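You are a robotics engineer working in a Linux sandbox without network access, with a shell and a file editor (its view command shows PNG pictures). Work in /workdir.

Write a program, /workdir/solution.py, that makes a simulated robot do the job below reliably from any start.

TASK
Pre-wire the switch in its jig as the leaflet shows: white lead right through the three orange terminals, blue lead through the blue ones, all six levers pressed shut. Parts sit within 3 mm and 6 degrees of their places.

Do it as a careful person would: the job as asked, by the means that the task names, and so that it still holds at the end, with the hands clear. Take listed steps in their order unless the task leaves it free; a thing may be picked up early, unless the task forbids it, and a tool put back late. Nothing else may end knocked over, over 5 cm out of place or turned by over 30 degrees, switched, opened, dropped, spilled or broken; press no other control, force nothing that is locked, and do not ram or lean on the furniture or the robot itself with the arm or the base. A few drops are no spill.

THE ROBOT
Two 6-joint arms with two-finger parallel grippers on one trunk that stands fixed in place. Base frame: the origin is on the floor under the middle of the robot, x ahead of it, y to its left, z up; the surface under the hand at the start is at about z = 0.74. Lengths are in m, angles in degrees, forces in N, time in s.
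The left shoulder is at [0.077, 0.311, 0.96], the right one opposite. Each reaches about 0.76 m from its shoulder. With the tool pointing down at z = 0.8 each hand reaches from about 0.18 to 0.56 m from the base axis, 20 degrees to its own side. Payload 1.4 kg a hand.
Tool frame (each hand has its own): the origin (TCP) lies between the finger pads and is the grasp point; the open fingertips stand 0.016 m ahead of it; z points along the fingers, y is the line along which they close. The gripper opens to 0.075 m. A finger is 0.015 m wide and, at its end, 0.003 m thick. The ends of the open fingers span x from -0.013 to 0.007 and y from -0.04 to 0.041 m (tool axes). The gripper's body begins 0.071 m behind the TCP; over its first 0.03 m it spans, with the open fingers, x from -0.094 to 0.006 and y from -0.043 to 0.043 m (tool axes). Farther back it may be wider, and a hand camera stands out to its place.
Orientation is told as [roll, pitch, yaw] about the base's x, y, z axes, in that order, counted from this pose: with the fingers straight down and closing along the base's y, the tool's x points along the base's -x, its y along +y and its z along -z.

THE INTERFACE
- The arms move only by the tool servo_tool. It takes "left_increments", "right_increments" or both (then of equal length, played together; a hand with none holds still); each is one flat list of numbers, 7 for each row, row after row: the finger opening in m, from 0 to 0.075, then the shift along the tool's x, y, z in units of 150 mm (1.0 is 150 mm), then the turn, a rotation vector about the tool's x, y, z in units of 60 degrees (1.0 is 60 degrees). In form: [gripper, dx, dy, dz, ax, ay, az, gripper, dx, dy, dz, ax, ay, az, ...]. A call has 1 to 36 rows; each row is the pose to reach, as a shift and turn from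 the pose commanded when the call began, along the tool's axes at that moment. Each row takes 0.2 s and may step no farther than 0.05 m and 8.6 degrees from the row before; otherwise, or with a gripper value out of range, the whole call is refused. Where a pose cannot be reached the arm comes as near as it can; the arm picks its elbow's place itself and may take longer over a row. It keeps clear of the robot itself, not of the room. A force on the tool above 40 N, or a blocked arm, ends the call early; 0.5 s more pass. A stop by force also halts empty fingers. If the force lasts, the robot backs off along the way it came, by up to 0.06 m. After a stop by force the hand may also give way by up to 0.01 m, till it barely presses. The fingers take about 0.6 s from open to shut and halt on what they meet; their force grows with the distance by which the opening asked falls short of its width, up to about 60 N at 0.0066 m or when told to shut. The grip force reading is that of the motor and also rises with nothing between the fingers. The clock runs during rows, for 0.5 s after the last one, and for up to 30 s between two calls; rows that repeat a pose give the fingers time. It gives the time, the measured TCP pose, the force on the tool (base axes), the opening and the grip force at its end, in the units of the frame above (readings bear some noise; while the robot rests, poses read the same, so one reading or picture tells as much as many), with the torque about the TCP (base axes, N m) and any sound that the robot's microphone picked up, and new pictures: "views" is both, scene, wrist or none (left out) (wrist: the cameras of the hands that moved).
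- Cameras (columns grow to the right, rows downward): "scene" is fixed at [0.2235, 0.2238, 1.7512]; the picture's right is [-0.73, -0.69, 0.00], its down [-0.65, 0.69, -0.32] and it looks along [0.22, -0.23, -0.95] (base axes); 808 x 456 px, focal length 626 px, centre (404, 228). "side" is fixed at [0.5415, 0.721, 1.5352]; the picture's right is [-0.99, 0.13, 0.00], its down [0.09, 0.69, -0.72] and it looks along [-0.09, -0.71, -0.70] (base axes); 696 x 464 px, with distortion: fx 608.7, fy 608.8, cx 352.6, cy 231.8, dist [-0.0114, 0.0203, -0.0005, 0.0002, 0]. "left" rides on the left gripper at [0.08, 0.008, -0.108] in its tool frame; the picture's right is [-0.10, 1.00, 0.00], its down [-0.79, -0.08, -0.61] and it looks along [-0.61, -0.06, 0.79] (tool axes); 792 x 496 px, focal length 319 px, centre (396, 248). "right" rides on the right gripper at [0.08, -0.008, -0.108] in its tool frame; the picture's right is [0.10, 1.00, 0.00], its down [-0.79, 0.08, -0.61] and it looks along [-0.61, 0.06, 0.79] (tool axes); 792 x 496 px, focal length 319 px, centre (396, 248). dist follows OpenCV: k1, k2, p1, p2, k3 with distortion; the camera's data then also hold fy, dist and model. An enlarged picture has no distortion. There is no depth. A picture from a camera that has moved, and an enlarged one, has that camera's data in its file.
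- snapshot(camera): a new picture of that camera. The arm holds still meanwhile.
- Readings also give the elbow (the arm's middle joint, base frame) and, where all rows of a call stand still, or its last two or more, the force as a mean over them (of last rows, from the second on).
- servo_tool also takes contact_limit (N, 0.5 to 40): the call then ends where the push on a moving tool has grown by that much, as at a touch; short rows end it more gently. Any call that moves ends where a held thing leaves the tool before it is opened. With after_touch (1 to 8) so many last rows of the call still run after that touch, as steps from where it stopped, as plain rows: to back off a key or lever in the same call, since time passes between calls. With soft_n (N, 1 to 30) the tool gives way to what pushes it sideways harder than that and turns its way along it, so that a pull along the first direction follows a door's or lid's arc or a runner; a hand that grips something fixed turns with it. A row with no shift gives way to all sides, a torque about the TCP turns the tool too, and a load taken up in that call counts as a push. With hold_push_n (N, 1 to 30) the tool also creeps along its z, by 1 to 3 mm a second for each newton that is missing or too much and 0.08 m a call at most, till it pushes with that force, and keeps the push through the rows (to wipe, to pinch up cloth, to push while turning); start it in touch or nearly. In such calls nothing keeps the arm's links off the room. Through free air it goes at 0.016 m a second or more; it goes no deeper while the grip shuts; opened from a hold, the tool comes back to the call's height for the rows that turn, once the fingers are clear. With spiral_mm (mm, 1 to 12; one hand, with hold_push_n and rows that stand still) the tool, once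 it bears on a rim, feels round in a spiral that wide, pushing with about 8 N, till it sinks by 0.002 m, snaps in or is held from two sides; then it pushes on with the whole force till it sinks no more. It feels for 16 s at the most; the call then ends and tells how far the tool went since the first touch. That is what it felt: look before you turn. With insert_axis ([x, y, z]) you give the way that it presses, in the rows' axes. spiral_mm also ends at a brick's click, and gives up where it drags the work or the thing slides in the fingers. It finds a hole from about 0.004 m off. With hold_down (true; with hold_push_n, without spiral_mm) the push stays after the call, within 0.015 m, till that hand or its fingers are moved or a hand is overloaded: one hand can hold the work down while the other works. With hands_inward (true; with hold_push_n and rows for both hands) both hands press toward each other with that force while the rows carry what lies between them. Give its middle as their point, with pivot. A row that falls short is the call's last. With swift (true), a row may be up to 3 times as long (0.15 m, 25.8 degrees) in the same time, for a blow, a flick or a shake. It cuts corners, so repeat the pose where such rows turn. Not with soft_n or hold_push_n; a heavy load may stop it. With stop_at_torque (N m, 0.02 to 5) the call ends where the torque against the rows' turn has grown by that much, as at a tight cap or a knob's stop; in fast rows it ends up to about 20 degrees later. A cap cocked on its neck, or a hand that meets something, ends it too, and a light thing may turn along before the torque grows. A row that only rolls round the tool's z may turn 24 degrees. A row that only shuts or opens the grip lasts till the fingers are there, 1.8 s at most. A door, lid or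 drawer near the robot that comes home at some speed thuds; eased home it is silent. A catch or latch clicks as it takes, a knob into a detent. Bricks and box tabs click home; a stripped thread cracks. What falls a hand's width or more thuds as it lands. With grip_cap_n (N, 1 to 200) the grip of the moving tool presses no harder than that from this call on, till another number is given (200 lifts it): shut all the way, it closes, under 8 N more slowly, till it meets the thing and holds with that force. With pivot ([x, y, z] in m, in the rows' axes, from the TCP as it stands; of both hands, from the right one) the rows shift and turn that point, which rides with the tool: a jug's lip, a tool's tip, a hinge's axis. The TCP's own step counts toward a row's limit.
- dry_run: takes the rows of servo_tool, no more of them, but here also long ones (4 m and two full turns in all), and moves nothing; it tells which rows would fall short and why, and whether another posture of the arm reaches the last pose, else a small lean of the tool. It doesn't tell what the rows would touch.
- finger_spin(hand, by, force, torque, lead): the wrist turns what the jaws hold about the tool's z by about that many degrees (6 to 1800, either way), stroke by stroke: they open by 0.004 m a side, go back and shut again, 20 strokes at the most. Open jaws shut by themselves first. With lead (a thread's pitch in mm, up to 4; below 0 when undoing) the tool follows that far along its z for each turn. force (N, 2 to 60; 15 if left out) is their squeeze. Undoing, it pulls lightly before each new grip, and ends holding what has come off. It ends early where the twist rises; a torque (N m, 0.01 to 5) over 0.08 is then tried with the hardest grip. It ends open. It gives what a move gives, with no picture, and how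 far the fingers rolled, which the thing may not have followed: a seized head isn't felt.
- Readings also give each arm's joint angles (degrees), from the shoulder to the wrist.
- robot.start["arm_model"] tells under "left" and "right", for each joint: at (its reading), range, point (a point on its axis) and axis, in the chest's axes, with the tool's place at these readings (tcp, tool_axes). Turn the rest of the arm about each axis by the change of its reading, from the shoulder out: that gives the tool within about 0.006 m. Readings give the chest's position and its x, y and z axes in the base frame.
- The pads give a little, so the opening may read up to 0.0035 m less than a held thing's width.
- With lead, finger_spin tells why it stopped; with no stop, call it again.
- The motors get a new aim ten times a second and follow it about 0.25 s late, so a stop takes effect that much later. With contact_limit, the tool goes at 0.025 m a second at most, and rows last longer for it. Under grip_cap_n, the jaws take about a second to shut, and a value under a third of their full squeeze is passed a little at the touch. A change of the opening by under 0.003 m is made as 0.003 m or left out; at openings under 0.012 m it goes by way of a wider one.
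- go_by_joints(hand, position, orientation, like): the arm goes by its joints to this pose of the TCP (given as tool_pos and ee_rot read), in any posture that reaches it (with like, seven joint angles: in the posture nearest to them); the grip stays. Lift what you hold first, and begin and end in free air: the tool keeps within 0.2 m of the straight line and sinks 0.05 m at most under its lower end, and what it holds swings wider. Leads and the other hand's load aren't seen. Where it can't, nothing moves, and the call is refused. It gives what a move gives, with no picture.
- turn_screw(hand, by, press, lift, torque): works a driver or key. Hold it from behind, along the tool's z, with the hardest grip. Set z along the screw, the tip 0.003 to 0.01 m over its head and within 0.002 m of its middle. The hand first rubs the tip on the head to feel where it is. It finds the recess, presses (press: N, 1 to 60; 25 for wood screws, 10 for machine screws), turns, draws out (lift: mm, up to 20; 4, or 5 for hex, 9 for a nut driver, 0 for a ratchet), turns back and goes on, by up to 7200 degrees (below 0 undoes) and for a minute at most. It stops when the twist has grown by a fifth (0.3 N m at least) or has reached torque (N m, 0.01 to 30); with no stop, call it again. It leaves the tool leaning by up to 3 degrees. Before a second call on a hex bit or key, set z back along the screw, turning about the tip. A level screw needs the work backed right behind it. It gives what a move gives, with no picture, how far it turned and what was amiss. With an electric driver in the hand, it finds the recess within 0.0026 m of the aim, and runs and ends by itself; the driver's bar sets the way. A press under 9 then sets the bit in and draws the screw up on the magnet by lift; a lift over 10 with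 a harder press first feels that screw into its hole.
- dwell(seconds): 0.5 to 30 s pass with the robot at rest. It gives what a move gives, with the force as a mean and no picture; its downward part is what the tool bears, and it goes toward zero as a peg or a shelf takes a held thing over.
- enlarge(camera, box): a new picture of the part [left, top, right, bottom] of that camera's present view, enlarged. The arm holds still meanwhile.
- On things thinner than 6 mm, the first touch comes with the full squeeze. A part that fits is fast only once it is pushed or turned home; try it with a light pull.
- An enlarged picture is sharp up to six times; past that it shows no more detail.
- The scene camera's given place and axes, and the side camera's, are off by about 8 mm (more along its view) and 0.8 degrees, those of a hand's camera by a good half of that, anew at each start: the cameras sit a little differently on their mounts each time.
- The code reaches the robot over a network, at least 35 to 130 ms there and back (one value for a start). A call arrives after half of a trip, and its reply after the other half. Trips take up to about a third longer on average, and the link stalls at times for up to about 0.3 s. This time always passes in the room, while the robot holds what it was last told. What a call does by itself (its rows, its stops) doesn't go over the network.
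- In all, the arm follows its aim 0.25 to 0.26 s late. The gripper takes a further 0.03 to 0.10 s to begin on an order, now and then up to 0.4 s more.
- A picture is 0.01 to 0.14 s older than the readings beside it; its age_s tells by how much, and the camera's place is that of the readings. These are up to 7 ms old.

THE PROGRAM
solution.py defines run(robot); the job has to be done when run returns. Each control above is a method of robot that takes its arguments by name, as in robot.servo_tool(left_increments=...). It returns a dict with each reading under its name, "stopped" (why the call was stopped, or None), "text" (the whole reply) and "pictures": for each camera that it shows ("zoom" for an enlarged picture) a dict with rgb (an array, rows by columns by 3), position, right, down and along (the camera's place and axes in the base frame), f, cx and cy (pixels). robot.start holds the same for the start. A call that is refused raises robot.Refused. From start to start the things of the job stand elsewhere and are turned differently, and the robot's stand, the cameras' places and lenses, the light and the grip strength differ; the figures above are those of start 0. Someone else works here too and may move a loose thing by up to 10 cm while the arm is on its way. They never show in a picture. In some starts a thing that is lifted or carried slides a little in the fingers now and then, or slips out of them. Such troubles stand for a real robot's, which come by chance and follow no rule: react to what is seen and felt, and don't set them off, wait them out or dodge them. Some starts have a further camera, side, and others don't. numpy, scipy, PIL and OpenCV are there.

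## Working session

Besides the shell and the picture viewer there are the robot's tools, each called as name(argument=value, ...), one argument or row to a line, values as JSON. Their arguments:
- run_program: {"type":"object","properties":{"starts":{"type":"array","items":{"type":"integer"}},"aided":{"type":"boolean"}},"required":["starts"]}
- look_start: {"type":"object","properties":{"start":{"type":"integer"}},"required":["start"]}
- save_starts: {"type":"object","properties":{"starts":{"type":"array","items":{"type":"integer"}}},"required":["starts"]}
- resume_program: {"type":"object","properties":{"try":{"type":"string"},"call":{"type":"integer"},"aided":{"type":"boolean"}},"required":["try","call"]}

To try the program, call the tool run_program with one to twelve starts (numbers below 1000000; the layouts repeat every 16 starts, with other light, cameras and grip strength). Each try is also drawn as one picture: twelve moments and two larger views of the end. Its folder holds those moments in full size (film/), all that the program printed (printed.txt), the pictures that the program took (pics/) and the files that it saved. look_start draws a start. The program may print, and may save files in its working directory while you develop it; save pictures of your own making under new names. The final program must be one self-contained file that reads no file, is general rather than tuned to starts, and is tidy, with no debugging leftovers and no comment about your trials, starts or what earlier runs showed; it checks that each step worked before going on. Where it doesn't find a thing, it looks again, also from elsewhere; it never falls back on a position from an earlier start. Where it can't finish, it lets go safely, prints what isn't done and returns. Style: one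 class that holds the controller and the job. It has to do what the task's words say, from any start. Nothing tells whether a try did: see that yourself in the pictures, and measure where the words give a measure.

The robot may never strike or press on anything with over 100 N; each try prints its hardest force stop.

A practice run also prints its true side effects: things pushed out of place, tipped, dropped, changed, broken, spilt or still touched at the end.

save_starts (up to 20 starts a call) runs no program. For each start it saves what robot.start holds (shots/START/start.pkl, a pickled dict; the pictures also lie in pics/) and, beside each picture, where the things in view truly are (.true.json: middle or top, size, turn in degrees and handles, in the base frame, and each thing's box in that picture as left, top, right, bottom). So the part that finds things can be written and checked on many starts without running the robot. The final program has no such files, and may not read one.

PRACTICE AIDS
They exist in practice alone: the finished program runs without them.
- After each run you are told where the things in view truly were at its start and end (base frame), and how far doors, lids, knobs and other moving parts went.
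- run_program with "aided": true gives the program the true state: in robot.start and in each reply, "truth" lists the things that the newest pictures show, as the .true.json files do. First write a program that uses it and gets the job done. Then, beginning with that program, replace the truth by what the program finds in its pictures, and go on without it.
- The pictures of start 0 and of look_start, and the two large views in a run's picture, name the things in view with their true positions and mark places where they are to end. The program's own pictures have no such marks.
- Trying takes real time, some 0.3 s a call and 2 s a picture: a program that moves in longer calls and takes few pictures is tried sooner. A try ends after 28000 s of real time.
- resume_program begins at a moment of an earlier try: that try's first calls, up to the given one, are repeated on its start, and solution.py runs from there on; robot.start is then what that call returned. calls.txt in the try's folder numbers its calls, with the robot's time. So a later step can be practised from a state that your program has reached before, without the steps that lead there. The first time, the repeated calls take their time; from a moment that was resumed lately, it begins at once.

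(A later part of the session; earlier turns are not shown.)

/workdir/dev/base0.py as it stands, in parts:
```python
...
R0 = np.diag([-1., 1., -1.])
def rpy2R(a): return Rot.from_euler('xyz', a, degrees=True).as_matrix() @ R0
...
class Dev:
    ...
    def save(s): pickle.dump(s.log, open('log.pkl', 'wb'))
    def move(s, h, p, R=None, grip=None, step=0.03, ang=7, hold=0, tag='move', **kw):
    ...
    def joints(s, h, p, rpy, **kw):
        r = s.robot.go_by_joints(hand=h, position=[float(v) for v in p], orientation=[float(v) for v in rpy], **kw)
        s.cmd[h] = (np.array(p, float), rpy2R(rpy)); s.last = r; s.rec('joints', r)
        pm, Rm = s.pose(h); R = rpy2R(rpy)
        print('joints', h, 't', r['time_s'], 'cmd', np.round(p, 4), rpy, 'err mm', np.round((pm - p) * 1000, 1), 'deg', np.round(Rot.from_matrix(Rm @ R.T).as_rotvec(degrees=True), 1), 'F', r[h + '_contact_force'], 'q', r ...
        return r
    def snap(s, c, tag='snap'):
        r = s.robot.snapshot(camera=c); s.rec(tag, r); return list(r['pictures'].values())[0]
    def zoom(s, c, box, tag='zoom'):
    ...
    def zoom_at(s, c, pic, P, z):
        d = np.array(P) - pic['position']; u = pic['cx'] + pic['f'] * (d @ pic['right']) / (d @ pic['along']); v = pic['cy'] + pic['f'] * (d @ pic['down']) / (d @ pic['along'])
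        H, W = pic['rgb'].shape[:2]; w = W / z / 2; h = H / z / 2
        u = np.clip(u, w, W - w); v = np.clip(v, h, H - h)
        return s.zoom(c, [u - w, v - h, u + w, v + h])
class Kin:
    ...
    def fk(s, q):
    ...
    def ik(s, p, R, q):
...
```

```bash
cd /workdir; cat > dev/an1.py <<'EOF'
import sys; sys.path.insert(0,'dev')
from base0 import *
np.set_printoptions(precision=2,suppress=True,linewidth=200)
L=pickle.load(open(sys.argv[1],'rb'))
st=L[0][1]; K=Kin(st['arm_model']['right'],np.array(st['chest position']))
for t,r,c in L[2:int(sys.argv[2])]:
    q=np.radians(np.array(r['right_joint angles'])[K.idx])
    P,R,J=K.fk(q)
    qm=K.ik(np.array(r['right_tool_pos']),rpy2R(r['right_ee_rot']),q)
    qc=K.ik(*c['right'],q)
    print(t,'fkerr',(P-r['right_tool_pos'])*1000,'qc',np.degrees(qc),'q-qc',np.degrees(qm-qc),'perr',(r['right_tool_pos']-c['right'][0])*1000)
EOF
python3 dev/an1.py runs/004_start12/log.pkl 76 | cut -d']' -f2- | cut -c1-150; python3 dev/an1.py runs/004_start12/log.pkl 5
```

```text
 qc [ 21.26  34.33  94.69  50.97  90.01 -68.74] q-qc [-0.16 -0.8   1.38  1.6  -0.56  5.84] perr [-17.2  -4.1   0.3]
 qc [ 21.26  34.33  94.69  50.97  90.01 -68.74] q-qc [-0.11 -0.74  0.89  0.7  -0.56  0.88] perr [-7.3 -1.6  1.2]
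 qc [ 21.15  34.71  94.08  51.21  90.01 -68.84] q-qc [-0.05 -1.11  1.17  0.47 -0.54  0.85] perr [-7.3 -1.2  2.4]
 qc [ 21.05  35.08  93.46  51.46  90.01 -68.94] q-qc [ 0.02 -1.14  1.09  0.28 -0.52  0.92] perr [-6.1 -0.3  2.9]
 qc [ 20.95  35.45  92.83  51.71  90.01 -69.05] q-qc [ 0.06 -1.14  1.05 -0.   -0.5   0.86] perr [-4.8  0.4  3. ]
 qc [ 20.85  35.83  92.21  51.96  90.01 -69.15] q-qc [ 0.16 -1.    0.81 -0.12 -0.52  0.96] perr [-3.5  1.7  3. ]
 qc [ 20.75  36.21  91.57  52.22  90.01 -69.25] q-qc [ 0.18 -1.2   1.07 -0.51 -0.5   0.99] perr [-3.1  2.   3.2]
 qc [ 20.65  36.59  90.93  52.47  90.01 -69.35] q-qc [ 0.24 -1.1   1.15 -0.67 -0.5   0.94] perr [-3.1  2.4  2.3]
 qc [ 20.55  36.97  90.29  52.73  90.01 -69.45] q-qc [ 0.33 -1.11  1.17 -0.69 -0.5   0.93] perr [-3.3  3.   2.3]
 qc [ 20.45  37.36  89.64  53.    90.01 -69.54] q-qc [ 0.42 -1.26  1.1  -0.56 -0.47  0.92] perr [-3.2  3.6  3.6]
 qc [ 20.55  36.97  90.29  52.73  90.01 -69.45] q-qc [ 0.27 -0.81  0.55 -0.36 -0.51  0.77] perr [-1.5  3.2  2.8]
 qc [ 20.65  36.59  90.93  52.47  90.01 -69.35] q-qc [ 0.19 -0.42 -0.12 -0.09 -0.51  0.7 ] perr [0.5 3.4 2.8]
 qc [ 20.75  36.21  91.57  52.22  90.01 -69.25] q-qc [ 0.1  -0.06 -0.73  0.16 -0.51  0.61] perr [2.4 3.4 2.8]
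 qc [ 20.85  35.83  92.21  51.96  90.01 -69.15] q-qc [ 0.12  0.3  -1.19  0.39 -0.45  0.52] perr [3.4 3.7 2.3]
 qc [ 20.95  35.45  92.83  51.71  90.01 -69.05] q-qc [ 0.05  0.65 -0.97  0.58 -0.43  0.45] perr [ 0.9  2.2 -0.7]
 qc [ 21.05  35.08  93.46  51.46  90.01 -68.94] q-qc [-0.03  0.98 -1.02  0.8  -0.51  0.27] perr [-0.2  1.4 -2.6]
 qc [ 21.15  34.71  94.08  51.21  90.01 -68.84] q-qc [-0.08  1.29 -0.6   0.75 -0.45  0.21] perr [-2.8 -0.2 -6. ]
 qc [ 21.26  34.33  94.69  50.97  90.01 -68.74] q-qc [-0.15  1.65 -0.82  0.7  -0.49  0.14] perr [-2.  -0.3 -7.5]
 qc [ 21.36  33.96  95.3   50.73  90.01 -68.63] q-qc [-0.24  1.76 -0.92  0.69 -0.49  0.05] perr [-1.4 -0.7 -7.8]
 qc [ 21.47  33.6   95.91  50.49  90.01 -68.53] q-qc [-0.3   1.69 -1.07  0.9  -0.49 -0.  ] perr [-1.1 -1.  -6.7]
 qc [ 21.58  33.23  96.51  50.26  90.01 -68.42] q-qc [-0.42  1.55 -0.77  0.84 -0.53 -0.22] perr [-1.9 -2.1 -6.9]
 qc [ 21.68  32.86  97.11  50.02  90.01 -68.31] q-qc [-0.51  1.57 -0.79  0.75 -0.49 -0.32] perr [-1.2 -2.6 -6.9]
 qc [ 21.79  32.5   97.7   49.8   90.01 -68.2 ] q-qc [-0.44  1.67 -1.05  0.91 -0.49 -0.35] perr [-0.6 -1.9 -6.5]
 qc [ 21.9   32.14  98.29  49.57  90.01 -68.09] q-qc [-0.41  1.91 -1.13  0.88 -0.44 -0.41] perr [-0.5 -1.8 -7.6]
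 qc [ 21.58  33.23  96.51  50.26  90.01 -68.42] q-qc [-0.1   0.78  0.71  0.16 -0.44 -0.01] perr [-6.7 -2.  -7.6]
 qc [ 21.26  34.33  94.69  50.97  90.01 -68.74] q-qc [ 0.05 -0.32  0.98 -0.53 -0.48  0.24] perr [-3.6  0.5 -2.1]
 qc [ 21.53  34.48  94.45  51.06  90.01 -68.47] q-qc [-0.09 -0.42  1.02 -0.47 -0.48  0.  ] perr [-3.4 -0.5 -1.6]
 qc [ 21.79  34.63  94.21  51.16  90.01 -68.2 ] q-qc [-0.34 -0.61  0.86 -0.44 -0.47 -0.34] perr [-1.5 -1.7  0.2]
 qc [ 22.06  34.78  93.96  51.26  90.01 -67.93] q-qc [-0.43 -0.77  1.01 -0.42 -0.46 -0.43] perr [-1.8 -2.5  0.7]
 qc [ 22.33  34.93  93.71  51.36  90.01 -67.67] q-qc [-0.52 -0.89  0.96 -0.48 -0.48 -0.41] perr [-0.9 -2.7  1.6]
 qc [ 22.59  35.08  93.46  51.46  90.01 -67.4 ] q-qc [-0.44 -1.01  0.94 -0.52 -0.4  -0.43] perr [-0.4 -2.2  2.5]
 qc [ 22.85  35.23  93.2   51.56  90.01 -67.14] q-qc [-0.42 -0.94  0.75 -0.45 -0.49 -0.42] perr [ 0.1 -1.6  2.7]
 qc [ 23.12  35.39  92.94  51.67  90.01 -66.88] q-qc [-0.34 -1.05  0.88 -0.34 -0.44 -0.43] perr [-0.9 -1.6  3. ]
 qc [ 23.38  35.55  92.67  51.77  90.01 -66.62] q-qc [-0.3  -1.04  0.84 -0.31 -0.44 -0.39] perr [-0.9 -1.3  3.1]
 qc [ 23.12  35.39  92.94  51.67  90.01 -66.88] q-qc [-0.02 -0.85  0.55 -0.21 -0.43 -0.02] perr [-0.9  0.8  3. ]
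 qc [ 22.85  35.23  93.2   51.56  90.01 -67.14] q-qc [ 0.18 -0.78  0.43 -0.25 -0.39  0.28] perr [-0.8  2.3  3. ]
 qc [ 22.59  35.08  93.46  51.46  90.01 -67.4 ] q-qc [ 0.25 -0.66  0.21 -0.15 -0.4   0.45] perr [-0.5  3.   3.1]
 qc [ 22.33  34.93  93.71  51.36  90.01 -67.67] q-qc [ 0.47 -0.5  -0.06 -0.05 -0.4   0.77] perr [-0.4  4.7  3.1]
 qc [ 22.06  34.78  93.96  51.26  90.01 -67.93] q-qc [ 0.63 -0.36 -0.27  0.02 -0.4   0.93] perr [-0.2  6.   3. ]
 qc [ 21.79  34.63  94.21  51.16  90.01 -68.2 ] q-qc [ 0.61 -0.25 -0.42  0.07 -0.4   0.92] perr [0.3 6.1 2.9]
 qc [ 21.53  34.48  94.45  51.06  90.01 -68.47] q-qc [ 0.59 -0.08 -0.65  0.13 -0.4   0.89] perr [1.1 6.2 2.7]
 qc [ 21.26  34.33  94.69  50.97  90.01 -68.74] q-qc [ 0.58  0.14 -1.01  0.37 -0.44  0.98] perr [1.7 6.5 2.7]
 qc [ 20.99  34.19  94.93  50.88  90.01 -69.01] q-qc [ 0.52  0.19 -1.03  0.34 -0.44  0.93] perr [2.  6.2 2.4]
 qc [ 20.72  34.05  95.16  50.78  90.01 -69.28] q-qc [ 0.57  0.28 -0.91  0.35 -0.43  0.98] perr [1.  6.1 1.4]
 qc [ 20.45  33.91  95.39  50.69  90.01 -69.55] q-qc [ 0.45  0.51 -1.09  0.53 -0.41  0.85] perr [1.2 5.2 0.7]
 qc [ 20.17  33.77  95.62  50.61  90.01 -69.82] q-qc [ 0.55  0.56 -0.92  0.63 -0.42  0.85] perr [-0.4  5.3 -0.2]
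 qc [ 19.9   33.64  95.84  50.52  90.01 -70.09] q-qc [ 0.4   0.72 -0.89  0.66 -0.4   0.79] perr [-0.7  4.  -1.3]
 qc [ 19.63  33.5   96.06  50.43  90.01 -70.37] q-qc [ 0.53  0.79 -0.83  0.63 -0.43  0.82] perr [-1.3  4.8 -2. ]
 qc [ 20.45  33.91  95.39  50.69  90.01 -69.55] q-qc [-0.09  0.36 -0.15  0.38 -0.43  0.01] perr [-1.7  0.1 -1.9]
 qc [ 21.26  34.33  94.69  50.97  90.01 -68.74] q-qc [-0.51  0.03  0.39  0.16 -0.44 -0.51] perr [-2.1 -3.2 -1.9]
 qc [ 21.26  34.15  94.5   51.35  90.01 -68.74] q-qc [-0.36  0.23  0.55 -0.19 -0.44 -0.36] perr [-2.4 -2.2 -3.8]
 qc [ 21.26  33.96  94.3   51.73  90.01 -68.74] q-qc [-0.37  0.48  0.61 -0.41 -0.47 -0.38] perr [-2.4 -2.2 -5.7]
 qc [ 21.26  33.78  94.1   52.11  90.01 -68.74] q-qc [-0.33  0.65  0.77 -0.52 -0.45 -0.33] perr [-3.3 -2.3 -7.4]
 qc [ 21.26  33.6   93.89  52.5   90.01 -68.74] q-qc [-0.35  0.81  0.83 -0.61 -0.39 -0.45] perr [-3.4 -2.7 -8.6]
 qc [ 21.26  33.43  93.69  52.88  90.01 -68.74] q-qc [-0.34  0.9   1.11 -0.88 -0.43 -0.45] perr [ -4.1  -2.8 -10.3]
 qc [ 21.26  33.26  93.47  53.27  90.01 -68.74] q-qc [-0.36  1.08  1.21 -0.85 -0.44 -0.47] perr [ -5.1  -3.3 -11.8]
 qc [ 21.26  33.08  93.26  53.65  90.01 -68.74] q-qc [-0.35  1.24  1.32 -0.81 -0.45 -0.46] perr [ -6.2  -3.6 -13.2]
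 qc [ 21.26  32.92  93.04  54.04  90.01 -68.74] q-qc [-0.34  1.41  1.18 -0.84 -0.45 -0.45] perr [ -5.6  -3.3 -13.8]
 qc [ 21.26  33.08  93.26  53.65  90.01 -68.74] q-qc [-0.34  1.23  0.94 -0.41 -0.45 -0.45] perr [ -5.6  -3.3 -11.6]
 qc [ 21.26  33.26  93.47  53.27  90.01 -68.74] q-qc [-0.33  1.08  0.68 -0.01 -0.45 -0.44] perr [-5.5 -3.2 -9.6]
 qc [ 21.26  33.43  93.69  52.88  90.01 -68.74] q-qc [-0.31  0.84  0.55  0.27 -0.42 -0.41] perr [-5.4 -3.1 -7.5]
 qc [ 21.26  33.6   93.89  52.5   90.01 -68.74] q-qc [-0.32  0.72  0.26  0.46 -0.44 -0.43] perr [-4.3 -2.7 -5.6]
 qc [ 21.26  33.78  94.1   52.11  90.01 -68.74] q-qc [-0.28  0.5   0.11  0.42 -0.39 -0.38] perr [-2.9 -2.  -3.7]
 qc [ 21.26  33.96  94.3   51.73  90.01 -68.74] q-qc [-0.27  0.3   0.02  0.39 -0.38 -0.38] perr [-1.9 -1.6 -2.1]
 qc [ 21.26  34.15  94.5   51.35  90.01 -68.74] q-qc [-0.28  0.09 -0.2   0.47 -0.46 -0.38] perr [-0.6 -0.9  0. ]
 qc [ 21.26  34.33  94.69  50.97  90.01 -68.74] q-qc [-0.25 -0.05 -0.42  0.51 -0.45 -0.35] perr [ 0.7 -0.2  1.7]
 qc [ 21.26  34.52  94.88  50.59  90.01 -68.74] q-qc [-0.3  -0.21 -0.65  0.68 -0.47 -0.4 ] perr [ 1.8 -0.1  3.6]
 qc [ 21.26  34.71  95.07  50.21  90.01 -68.74] q-qc [-0.27 -0.38 -0.68  0.69 -0.4  -0.37] perr [2.3 0.1 4.8]
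 qc [ 21.26  34.91  95.25  49.83  90.01 -68.74] q-qc [-0.26 -0.63 -0.51  0.64 -0.45 -0.36] perr [2.  0.2 5.7]
 qc [ 21.26  35.1   95.43  49.46  90.01 -68.74] q-qc [-0.24 -0.85 -0.59  0.63 -0.44 -0.33] perr [3.  0.7 7.4]
 qc [ 21.26  35.3   95.61  49.08  90.01 -68.74] q-qc [-0.25 -0.95 -0.5   0.55 -0.41 -0.44] perr [3.2 0.6 7.7]
 qc [ 21.26  35.5   95.78  48.71  90.01 -68.74] q-qc [-0.25 -1.2  -0.59  0.66 -0.43 -0.44] perr [3.8 0.9 9.6]
 qc [ 21.26  34.91  95.25  49.83  90.01 -68.74] q-qc [-0.23 -0.59 -0.07 -0.46 -0.43 -0.42] perr [3.8 1.  3.6]
 qc [ 21.26  34.33  94.69  50.97  90.01 -68.74] q-qc [-0.25 -0.04  0.49 -0.94 -0.45 -0.45] perr [ 1.3  0.  -2.1]
joints fkerr [ 0.11  0.24 -0.15] qc [ 21.26  34.33  94.69  50.97  90.01 -68.74] q-qc [-0.16 -0.8   1.38  1.6  -0.56  5.84] perr [-17.2  -4.1   0.3]
hold fkerr [ 0.15  0.26 -0.1 ] qc [ 21.26  34.33  94.69  50.97  90.01 -68.74] q-qc [-0.11 -0.74  0.89  0.7  -0.56  0.88] perr [-7.3 -1.6  1.2]
step fkerr [ 0.03 -0.12 -0.21] qc [ 21.15  34.71  94.08  51.21  90.01 -68.84] q-qc [-0.05 -1.11  1.17  0.47 -0.54  0.85] perr [-7.3 -1.2  2.4]
```

```bash
cd /workdir; cat >> dev/base0.py <<'EOF'
class Dev2(Dev):
    def __init__(s, robot):
        super().__init__(robot)
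        st = robot.start
        s.log.append(('start', dict(st), dict(s.cmd)))
        s.K = {h: Kin(st['arm_model'][h], np.array(st['chest position'])) for h in s.cmd}
    def q(s, h): return np.radians(np.array(s.last[h + '_joint angles'])[s.K[h].idx])
    def ok(s, h, p, R):
        K = s.K[h]; p0, Rc = s.cmd[h]; q = s.q(h); w = Rot.from_matrix(R @ Rc.T).as_rotvec()
        for t in np.linspace(0, 1, 12)[1:]:
            pp = p0 + t * (np.array(p) - p0); RR = Rot.from_rotvec(w * t).as_matrix() @ Rc
            q = K.ik(pp, RR, q)
            if np.linalg.norm(K.fk(q)[0] - pp) > 1e-4 or (q < K.rng[:, 0] + .05).any() or (q > K.rng[:, 1] - .05).any() or q[2] < .4: return False
        return True
    def look(s, h, P, dist, az, el, zs=(2.5,), tag='look', view=(-0.40, 0, 0.917)):
        R = Rot.from_euler('z', az, degrees=True).as_matrix() @ Rot.from_euler('y', -(66.4 - el), degrees=True).as_matrix() @ R0
        cam = np.array([0.08, -0.008 if h == 'right' else 0.008, -0.108])
        p = P - R @ np.array(view) * dist - R @ cam
        if not s.ok(h, p, R) or (p + R[:, 2] * .016)[2] < 0.80 or (p + R @ cam)[2] < 0.80: print('skip', h, az, el); return
        s.move(h, p, R, hold=3, tag=tag)
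        pic = s.snap(h, tag + '_full')
        for z in zs: s.zoom_at(h, pic, P, z)
        return pic
EOF
cat dev/base0.py > solution.py; cat >> solution.py <<'EOF'
def run(robot):
    d = Dev2(robot)
    T = {t['name']: t for t in robot.start['truth']}
    sw = np.array(T['lever-terminal switch']['centre']); lead = np.array(T['white bridge lead']['centre'])
    rack = lead + [-0.022, 0, -0.005]; jig = rack + [0, 0.16, 0]
    d.joints('left', [0.28, 0.42, 0.98], [0,0,0]); d.move('left', [0.28, 0.42, 0.98], hold=2)
    d.joints('right', [0.3, -0.3, 0.95], [0,0,0]); d.move('right', [0.3, -0.3, 0.95], hold=2)
    for az, el in [(0, 66), (0, 80), (0, 35), (45, 66), (90, 66), (90, 40)]:
        d.look('right', rack, 0.22, az, el, (2.2,), 'rack')
    d.move('right', d.cmd['right'][0] + [0, 0, 0.05])
    for az, el, dist in [(90, 66, .22), (90, 45, .22), (110, 66, .25), (60, 55, .22), (30, 66, .3), (0, 66, .22), (0, 80, .22), (0, 45, .22), (0, 25, .22), (-40, 60, .25), (-70, 66, .22), (20, 66, .35)]:
        d.look('right', jig, dist, az, el, (dist / .22 * 1.7,), 'jig')
    pic = d.look('right', jig, .22, 80, 66, (1.7,), 'jig')
    p, R = d.cmd['right']
    for dp in [(10, 0, 0), (20, 0, 0), (10, 0, 0), (0, 0, 0), (0, 10, 0), (0, 20, 0), (0, 10, 0), (0, 0, 0), (0, 0, 20), (0, 0, 30), (0, 0, 10), (0, 0, 0)]:
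        d.move('right', p + np.array(dp) * .001, R, hold=1, tag='jig'); pic = d.zoom_at('right', pic, jig, 1.7) and pic
    for a in [(4, 0, 0), (0, 0, 0), (-4, 0, 0), (0, 0, 0), (0, 4, 0), (0, 0, 0), (0, -4, 0), (0, 0, 0), (0, 0, 4), (0, 0, 0), (0, 0, -4), (0, 0, 0)]:
        d.move('right', p, Rot.from_rotvec(a, degrees=True).as_matrix() @ R, hold=1, tag='jig'); d.zoom_at('right', pic, jig, 1.7)
    d.move('right', [0.3, -0.35, 0.96], rpy2R([0,0,0]))
    for az, el, dist in [(-51, 66, .2), (-51, 80, .2), (-51, 40, .2), (-51, 22, .24), (-51, 14, .3), (-20, 45, .2), (0, 66, .2), (39, 66, .2), (39, 45, .2), (39, 25, .22), (20, 14, .28), (-100, 66, .2), (-141, 66, .2), (-141, 50, .2)]:
        d.look('left', sw, dist, az, el, (dist / .2 * 2.8,), 'switch')
    d.move('left', [0.33, 0.15, 0.9], rpy2R([0,0,-60]))
    for az, el, dist in [(-90, 66, .22), (-60, 66, .22), (-45, 40, .25), (-20, 30, .3), (0, 55, .25), (30, 55, .25), (-120, 50, .25), (-50, 25, .3)]:
        d.look('left', jig, dist, az, el, (dist / .22 * 1.7,), 'jig')
    d.move('left', [0.3, 0.3, 0.9], rpy2R([0,0,0]))
    d.save()
EOF
```

```text
(no output)
```

run_program(
  starts=[2],
  aided=true,
)

```text
start 2: the program ran to its end; ended at 129 s after 158 calls; force stops 0; side effects: none; picture: runs/005_start2/film.png
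truly, at the start (base frame, m): lever-terminal switch middle [0.438, 0.061, 0.754], turned 129.0 degrees; white bridge lead middle [0.452, -0.29, 0.765], turned -90.0 degrees; blue bridge lead middle [0.408, -0.29, 0.765], turned -90.0 degrees; grey bell push module middle [0.42, 0.29, 0.757], turned -90.0 degrees; white socket module middle [0.42, 0.235, 0.757], turned -90.0 degrees; red pigtail middle [0.511, 0.284, 0.788], turned -90.0 degrees; brown pigtail middle [0.512, 0.252, 0.788], turned -90.0 degrees; cream switch module middle [0.42, 0.18, 0.757], turned -90.0 degrees; blue pigtail middle [0.547, 0.283, 0.788], turned -90.0 degrees; white pigtail middle [0.512, 0.218, 0.788], turned -90.0 degrees; green pigtail middle [0.547, 0.25, 0.788], turned -90.0 degrees; white face plate middle [0.44, 0.605, 0.757], turned -90.0 degrees; black pigtail middle [0.548, 0.218, 0.788], turned -90.0 degrees; yellow pigtail middle [0.548, 0.186, 0.788], turned -90.0 degrees; first blue terminal lever middle [0.433, 0.082, 0.776], turned to 60.0 degrees (shut 0.0, open 60.0); first orange terminal lever middle [0.418, 0.071, 0.776], turned to 60.0 degrees (shut 0.0, open 60.0)
truly, at the end (base frame, m): lever-terminal switch middle [0.438, 0.061, 0.754], turned 129.0 degrees; white bridge lead middle [0.452, -0.29, 0.765], turned -90.0 degrees; blue bridge lead middle [0.408, -0.29, 0.765], turned -90.0 degrees; white socket module middle [0.42, 0.235, 0.757], turned -90.0 degrees; cream switch module middle [0.42, 0.18, 0.757], turned -90.0 degrees; brown pigtail middle [0.512, 0.252, 0.788], turned -90.0 degrees; white pigtail middle [0.512, 0.218, 0.788], turned -90.0 degrees; green pigtail middle [0.547, 0.25, 0.788], turned -90.0 degrees; first blue terminal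 lever middle [0.433, 0.082, 0.776], turned to 60.0 degrees (shut 0.0, open 60.0); first orange terminal lever middle [0.418, 0.071, 0.776], turned to 60.0 degrees (shut 0.0, open 60.0); black pigtail middle [0.548, 0.218, 0.788], turned -90.0 degrees; yellow pigtail middle [0.548, 0.186, 0.788], turned -90.0 degrees; second blue terminal lever middle [0.445, 0.067, 0.776], turned to 60.0 degrees (shut 0.0, open 60.0); second orange terminal lever middle [0.431, 0.055, 0.776], turned to 60.0 degrees (shut 0.0, open 60.0); third blue terminal lever middle [0.458, 0.052, 0.776], turned to 60.0 degrees (shut 0.0, open 60.0); third orange terminal lever middle [0.443, 0.04, 0.776], turned to 60.0 degrees (shut 0.0, open 60.0)
truly, parts that move: first blue terminal lever turns from 0 (shut) to 60 (open) degrees: 60 at the start, 60 to 60 on the way, 60 at the end; first orange terminal lever turns from 0 (shut) to 60 (open) degrees: 60 at the start, 60 to 60 on the way, 60 at the end; third orange terminal lever turns from 0 (shut) to 60 (open) degrees: 60 at the start, 60 to 60 on the way, 60 at the end; second orange terminal lever turns from 0 (shut) to 60 (open) degrees: 60 at the start, 60 to 60 on the way, 60 at the end; third blue terminal lever turns from 0 (shut) to 60 (open) degrees: 60 at the start, 60 to 60 on the way, 60 at the end; second blue terminal lever turns from 0 (shut) to 60 (open) degrees: 60 at the start, 60 to 60 on the way, 60 at the end
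r mm [-0.5  1.3  2.9] deg [-0.9 -0.5 -0.4] F [-2.4, 1.6, -1.0] q [34.5, 29.9, 0.0, 102.9, 25.5, 94.7, 13.4] None
switch left t 96.6 cmd [0.4375 0.053  0.8294] [ 0.  -0.4  0. ] err mm [-0.9 -0.4  5.5] deg [-0.  -1.1 -0.9] F [-3.4, 0.9, 1.2] q [30.8, 54.1, 0.0, 58.6, 66.1, 90.7, 29.9] None
switch left t 99.2 cmd [0.4426 0.0545 0.8294] [ 0.  -0.4 39. ] err mm [-3.5  0.1 -8.8] deg [ 1.1  1.2 -1. ] F [1.7, -1.3, 0.3] q [28.1, 52.2, 0.0, 65.5, 63.6, 90.8, 66.1] None
switch left t 101.1 cmd [0.4217 0.0375 0.8242] [  0.  -21.4  39. ] err mm [-2.8  1.2 -9. ] deg [ 0.4  1.9 -0.6] F [1.7, -1.5, -0.1] q [38.3, 44.1, 0.0, 80.3, 52.1, 110.0, 75.7] None
switch left t 103.1 cmd [0.3902 0.012  0.819 ] [  0.  -41.4  39. ] err mm [-0.8 -2.2 -2.3] deg [-0.6  0.9 -0.4] F [1.1, -1.1, -0.7] q [51.1, 43.8, 0.0, 84.4, 51.6, 130.3, 89.5] None
switch left t 104.7 cmd [0.3116 0.0065 0.8194] [ -0.  -52.4  20. ] err mm [ 3.6  4.6 -9.6] deg [0.4 3.1 2.7] F [0.2, -1.1, 0.2] q [63.3, 33.6, 0.0, 108.1, 35.0, 139.5, 83.7] None
switch left t 109.9 cmd [0.4302 0.0629 0.8294] [   0.    -0.4 -100. ] err mm [4.2 4.4 2.7] deg [-0.6 -0.1  2.2] F [-2.8, 1.4, -0.8] q [36.6, 47.4, 0.0, 71.3, 60.6, 89.2, -61.2] None
switch left t 112.5 cmd [0.4334 0.0675 0.8294] [   0.    -0.4 -141. ] err mm [  2.6   4.2 -10.4] deg [0.7 1.6 2.1] F [1.7, -1.8, -0.9] q [36.6, 43.3, 0.0, 81.8, 56.7, 89.2, -102.4] None
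switch left t 114.4 cmd [0.4495 0.0806 0.8263] [   0.   -16.4 -141. ] err mm [5.  5.1 0.6] deg [-0.1  0.   1.9] F [-1.9, 2.0, 0.5] q [27.9, 47.5, 0.0, 71.4, 67.1, 74.6, -112.0] None
move left t 117.7 cmd [0.33 0.15 0.9 ] [  0.   0. -60.] err mm [ 9.3 -0.7 -5.1] deg [-1.4  1.   0.6] F [0.8, 0.3, 0.2] q [31.2, 20.9, 0.0, 99.2, 60.0, 88.3, -28.3] None
skip left -90 66
skip left -60 66
jig left t 120.8 cmd [ 0.3736 -0.0849  0.8597] [  0.  -26.4 -45. ] err mm [6.6 8.7 4. ] deg [-0.3  1.7  1.2] F [-2.5, 2.7, 1.0] q [49.5, 39.2, 0.0, 79.5, 35.9, 91.1, 5.7] None
jig left t 123.0 cmd [ 0.3038 -0.0926  0.8708] [ -0.  -36.4 -20. ] err mm [10.   2.4 -7.5] deg [0.7 2.1 0.8] F [0.9, -1.9, 0.2] q [61.7, 30.8, 0.0, 95.2, 27.5, 112.3, 37.2] None
skip left 0 55
skip left 30 55
skip left -120 50
jig left t 125.4 cmd [ 0.3336 -0.0275  0.8589] [  0.  -41.4 -50. ] err mm [ 8.   2.5 -6.3] deg [0.7 1.8 2.6] F [-0.1, -1.8, 0.4] q [49.0, 18.5, 0.0, 120.3, 1.5, 90.4, 1.8] None
move left t 128.6 cmd [0.3 0.3 0.9] [0. 0. 0.] err mm [ 0.5 -3.7 -4.2] deg [-1.3 -0.4  2.3] F [-1.7, 0.8, 0.2] q [-0.3, 5.6, 0.0, 118.2, 55.7, 88.7, 1.9] None
```

```bash
cd /workdir; cat > dev/data.py <<'EOF'
import sys; sys.path.insert(0,'/workdir/dev')
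from base0 import *
np.set_printoptions(precision=3,suppress=True,linewidth=200)
def load(run):
    L=pickle.load(open(f'/workdir/runs/{run}/log.pkl','rb'))
    out=[]; last=None; tag=None
    for t,r,c in L:
        if 'left_tool_pos' in r: last=r; tag=t
        if 'zoom' in r.get('pictures',{}):
            p=dict(r['pictures']['zoom'])
            h=min(('left','right'),key=lambda h:np.linalg.norm(p['position']-last[h+'_tool_pos']))
            p.update(tag=tag,hand=h,read=last,cmd=c,run=run); out.append(p)
    return L[0][1],out
def sheet(ims,out,cols=3,scale=.66,labels=None):
    ims=[cv2.resize(i,None,fx=scale,fy=scale,interpolation=cv2.INTER_AREA if scale<1 else cv2.INTER_CUBIC) for i in ims]
    h=max(i.shape[0] for i in ims); w=max(i.shape[1] for i in ims); rows=(len(ims)+cols-1)//cols
    W=np.zeros((h*rows,w*cols,3),np.uint8)
    for k,i in enumerate(ims):
        i=i.copy(); cv2.putText(i,str(labels[k] if labels else k),(4,18),0,.6,(255,255,0),2)
        W[k//cols*h:k//cols*h+i.shape[0],k%cols*w:k%cols*w+i.shape[1]]=i
    cv2.imwrite(out,W[:,:,::-1])
EOF
python3 - <<'EOF'
import sys; sys.path.insert(0,'/workdir/dev')
from data import *
st,P=load('005_start2')
print([(i,p['tag'],p['hand']) for i,p in enumerate(P)])
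I=[i for i,p in enumerate(P) if p['tag']=='switch']
sheet([P[i]['rgb'] for i in I],'/tmp/a.png',3,.66,I)
EOF
```

```text
[(0, 'rack', 'right'), (1, 'rack', 'right'), (2, 'rack', 'right'), (3, 'rack', 'right'), (4, 'rack', 'right'), (5, 'rack', 'right'), (6, 'jig', 'right'), (7, 'jig', 'right'), (8, 'jig', 'right'), (9, 'jig', 'right'), (10, 'jig', 'right'), (11, 'jig', 'right'), (12, 'jig', 'right'), (13, 'jig', 'right'), (14, 'jig', 'right'), (15, 'jig', 'right'), (16, 'jig', 'right'), (17, 'jig', 'right'), (18, 'jig', 'right'), (19, 'jig', 'right'), (20, 'jig', 'right'), (21, 'jig', 'right'), (22, 'jig', 'right'), (23, 'jig', 'right'), (24, 'jig', 'right'), (25, 'jig', 'right'), (26, 'jig', 'right'), (27, 'jig', 'right'), (28, 'jig', 'right'), (29, 'jig', 'right'), (30, 'jig', 'right'), (31, 'jig', 'right'), (32, 'jig', 'right'), (33, 'jig', 'right'), (34, 'jig', 'right'), (35, 'jig', 'right'), (36, 'jig', 'right'), (37, 'jig', 'right'), (38, 'jig', 'right'), (39, 'jig', 'right'), (40, 'jig', 'right'), (41, 'jig', 'right'), (42, 'switch', 'left'), (43, 'switch', 'left'), (44, 'switch', 'left'), (45, 'switch', 'left'), (46, 'switch', 'left'), (47, 'switch', 'left'), (48, 'switch', 'left'), (49, 'switch', 'left'), (50, 'switch', 'left'), (51, 'switch', 'left'), (52, 'switch', 'left'), (53, 'switch', 'left'), (54, 'switch', 'left'), (55, 'jig', 'left'), (56, 'jig', 'left'), (57, 'jig', 'left')]
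```

View /tmp/a.png

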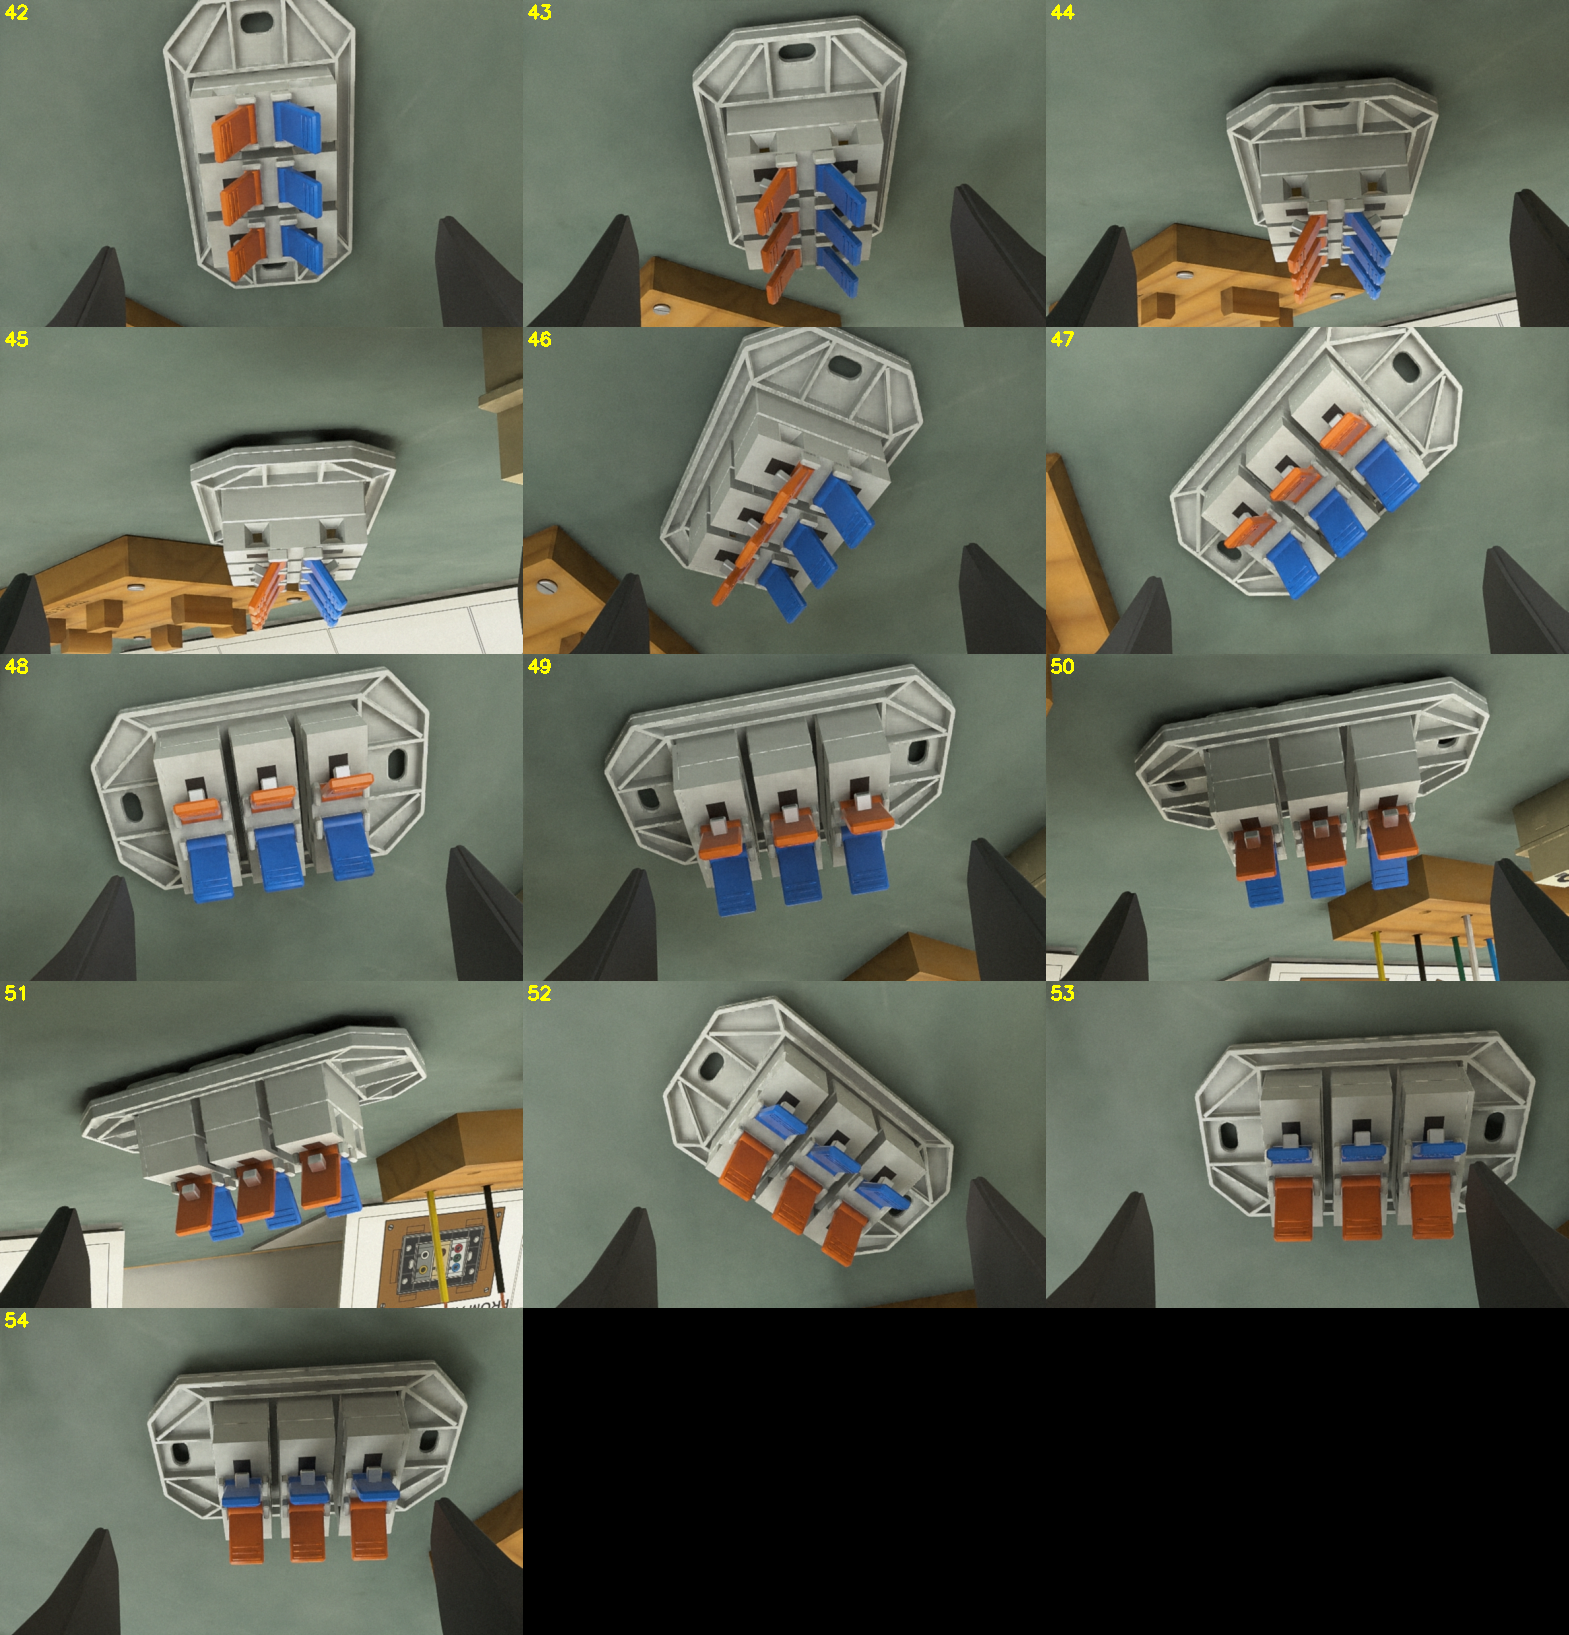

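```bash
cd /workdir; python3 - <<'EOF'
import sys; sys.path.insert(0,'/workdir/dev')
from data import *
st,P=load('005_start2')
I=[11,14,7,57,0,5]
sheet([P[i]['rgb'] for i in I],'/tmp/a.png',2,1,I)
EOF
```

```text
(no output)
```

View /tmp/a.png

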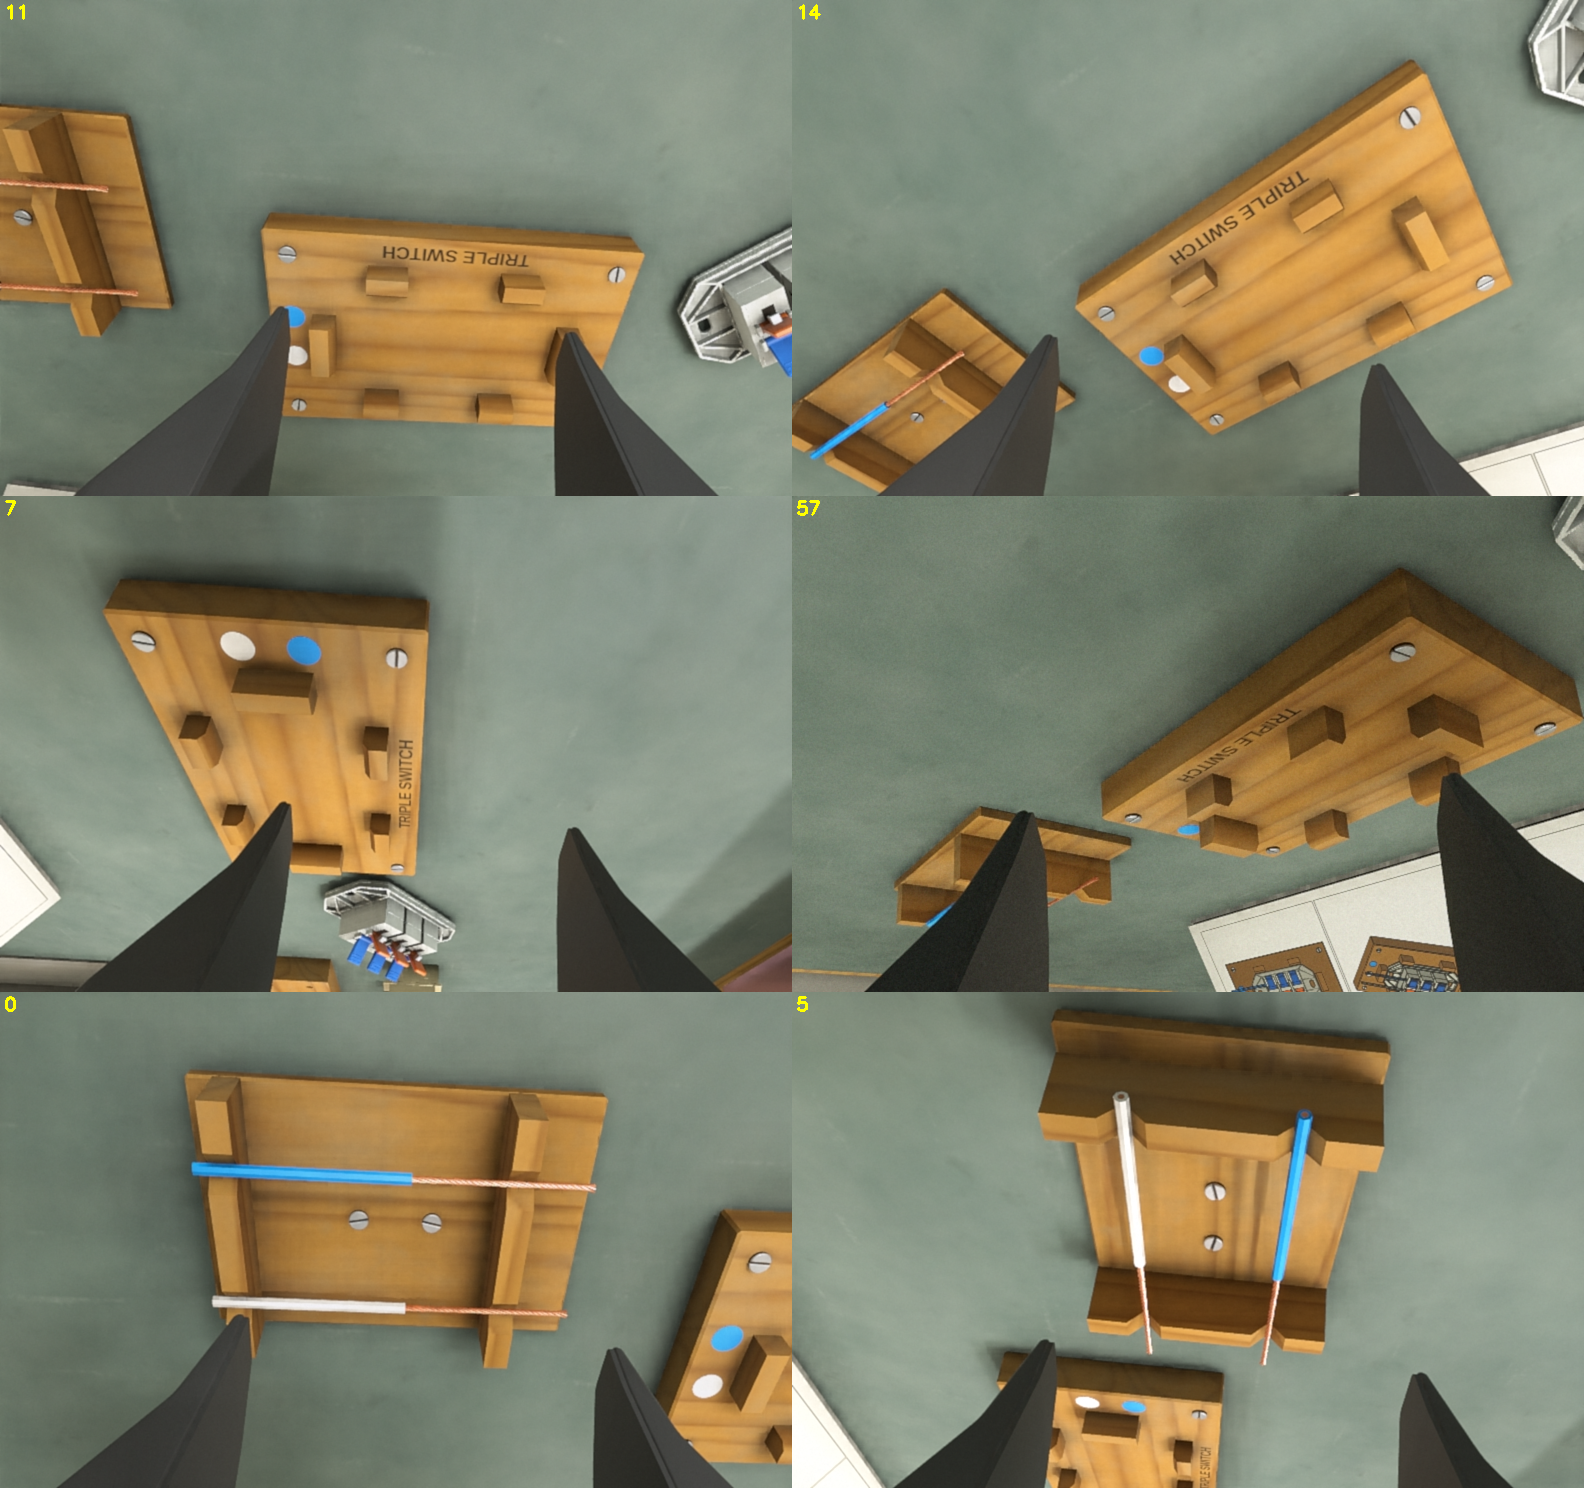

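```bash
cd /workdir; cat > dev/ba1.py <<'EOF'
from data import *
from scipy.optimize import least_squares
def camT(p):
    T=np.eye(4); T[:3,:3]=Rot.from_matrix(np.array([p['right'],p['down'],p['along']]).T).as_matrix(); T[:3,3]=p['position']; return T
def mk(v):
    T=np.eye(4); T[:3,:3]=Rot.from_rotvec(v[3:]).as_matrix(); T[:3,3]=v[:3]; return T
def vec(T): return np.r_[T[:3,3],Rot.from_matrix(T[:3,:3]).as_rotvec()]
def proj(p,T,X):
    Y=X@T[:3,:3].T+T[:3,3]; return Y[:,:2]/Y[:,2:]*p['f']+[p['cx'],p['cy']]
def ba(P,picks,dims,fixed,world):
    names=[k for k in dims if k not in fixed]; I=list(picks)
    x0=np.r_[[dims[k] for k in names],np.concatenate([vec(np.linalg.inv(camT(P[i]))@world) for i in I])]
    def res(x):
        d=dict(dims); d.update(zip(names,x)); out=[]
        for n,i in enumerate(I):
            T=mk(x[len(names)+6*n:][:6])
            X=np.array([eval(e,{'np':np},d) for e,_ in picks[i]],float)*.001
            out.append((proj(P[i],T,X)-np.array([u for _,u in picks[i]])).ravel())
        return np.concatenate(out)
    r=least_squares(res,x0,x_scale='jac'); print('rms',np.sqrt(np.mean(r.fun**2)),'max',np.abs(r.fun).max())
    print({k:round(float(v),2) for k,v in zip(names,r.x)})
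    return {i:mk(r.x[len(names)+6*n:][:6]) for n,i in enumerate(I)}
if __name__=='__main__':
    st,P=load('005_start2')
    picks={11:[('L,-W,H',(262,229)),('-L,-W,H',(644,252)),('L,-W,0',(268,213)),('-L,-W,0',(635,237)),('sx,-sy,H+1',(287,254)),('-sx,-sy,H+1',(616,275)),('sx,sy,H+1',(299,405))],
    14:[('L,-W,H',(284,303)),('-L,-W,H',(630,71)),('-L,W,H',(720,283)),('L,W,H',(420,434)),('-L,-W,0',(621,59)),('sx,-sy,H+1',(314,314)),('-sx,-sy,H+1',(618,118)),('-sx,sy,H+1',(693,283)),('sx,sy,H+1',(424,420)),('dx,-dy,H',(359,356))],
    7:[('L,W,H',(104,113)),('L,-W,H',(428,133)),('L,W,0',(120,83)),('L,-W,0',(429,104)),('-L,-W,H',(414,378)),('sx,sy,H+1',(143,146)),('sx,-sy,H+1',(397,163)),('-sx,-sy,H+1',(397,372)),('dx,dy,H',(237,150)),('dx,-dy,H',(304,154))],
    57:[('-L,-W,H',(618,121)),('-L,-W,0',(610,72)),('L,-W,H',(312,322)),('L,-W,0',(310,286)),('-sx,-sy,H+1',(610,156)),('-sx,sy,H+1',(753,232)),('sx,-sy,H+1',(340,322)),('sx,sy,H+1',(481,353))]}
    W=mk([.43,-.13,.74,0,0,-np.pi/2])
    T=ba(P,picks,dict(L=75,W=48,H=16,sx=67,sy=40,dx=67,dy=10),['L'],W)
    for i in T: print(i,vec(camT(P[i])@T[i]))
    # switch
    picks={48:[],}
    sheet([P[i]['rgb'] for i in [48,43,45,50]],'/tmp/a.png',2,1,[48,43,45,50])
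EOF
python3 dev/ba1.py
```

```text
rms 1.1822192143861363 max 3.506609747595121
{'W': 48.32, 'H': 15.37, 'sx': 65.82, 'sy': 39.25, 'dx': 65.79, 'dy': 10.36}
11 [ 0.468 -0.105  0.754 -0.021 -0.004 -1.532]
14 [ 0.467 -0.104  0.752 -0.032 -0.016 -1.541]
7 [ 0.468 -0.109  0.748 -0.041 -0.006 -1.54 ]
57 [ 0.461 -0.093  0.764 -0.022 -0.059 -1.571]
```

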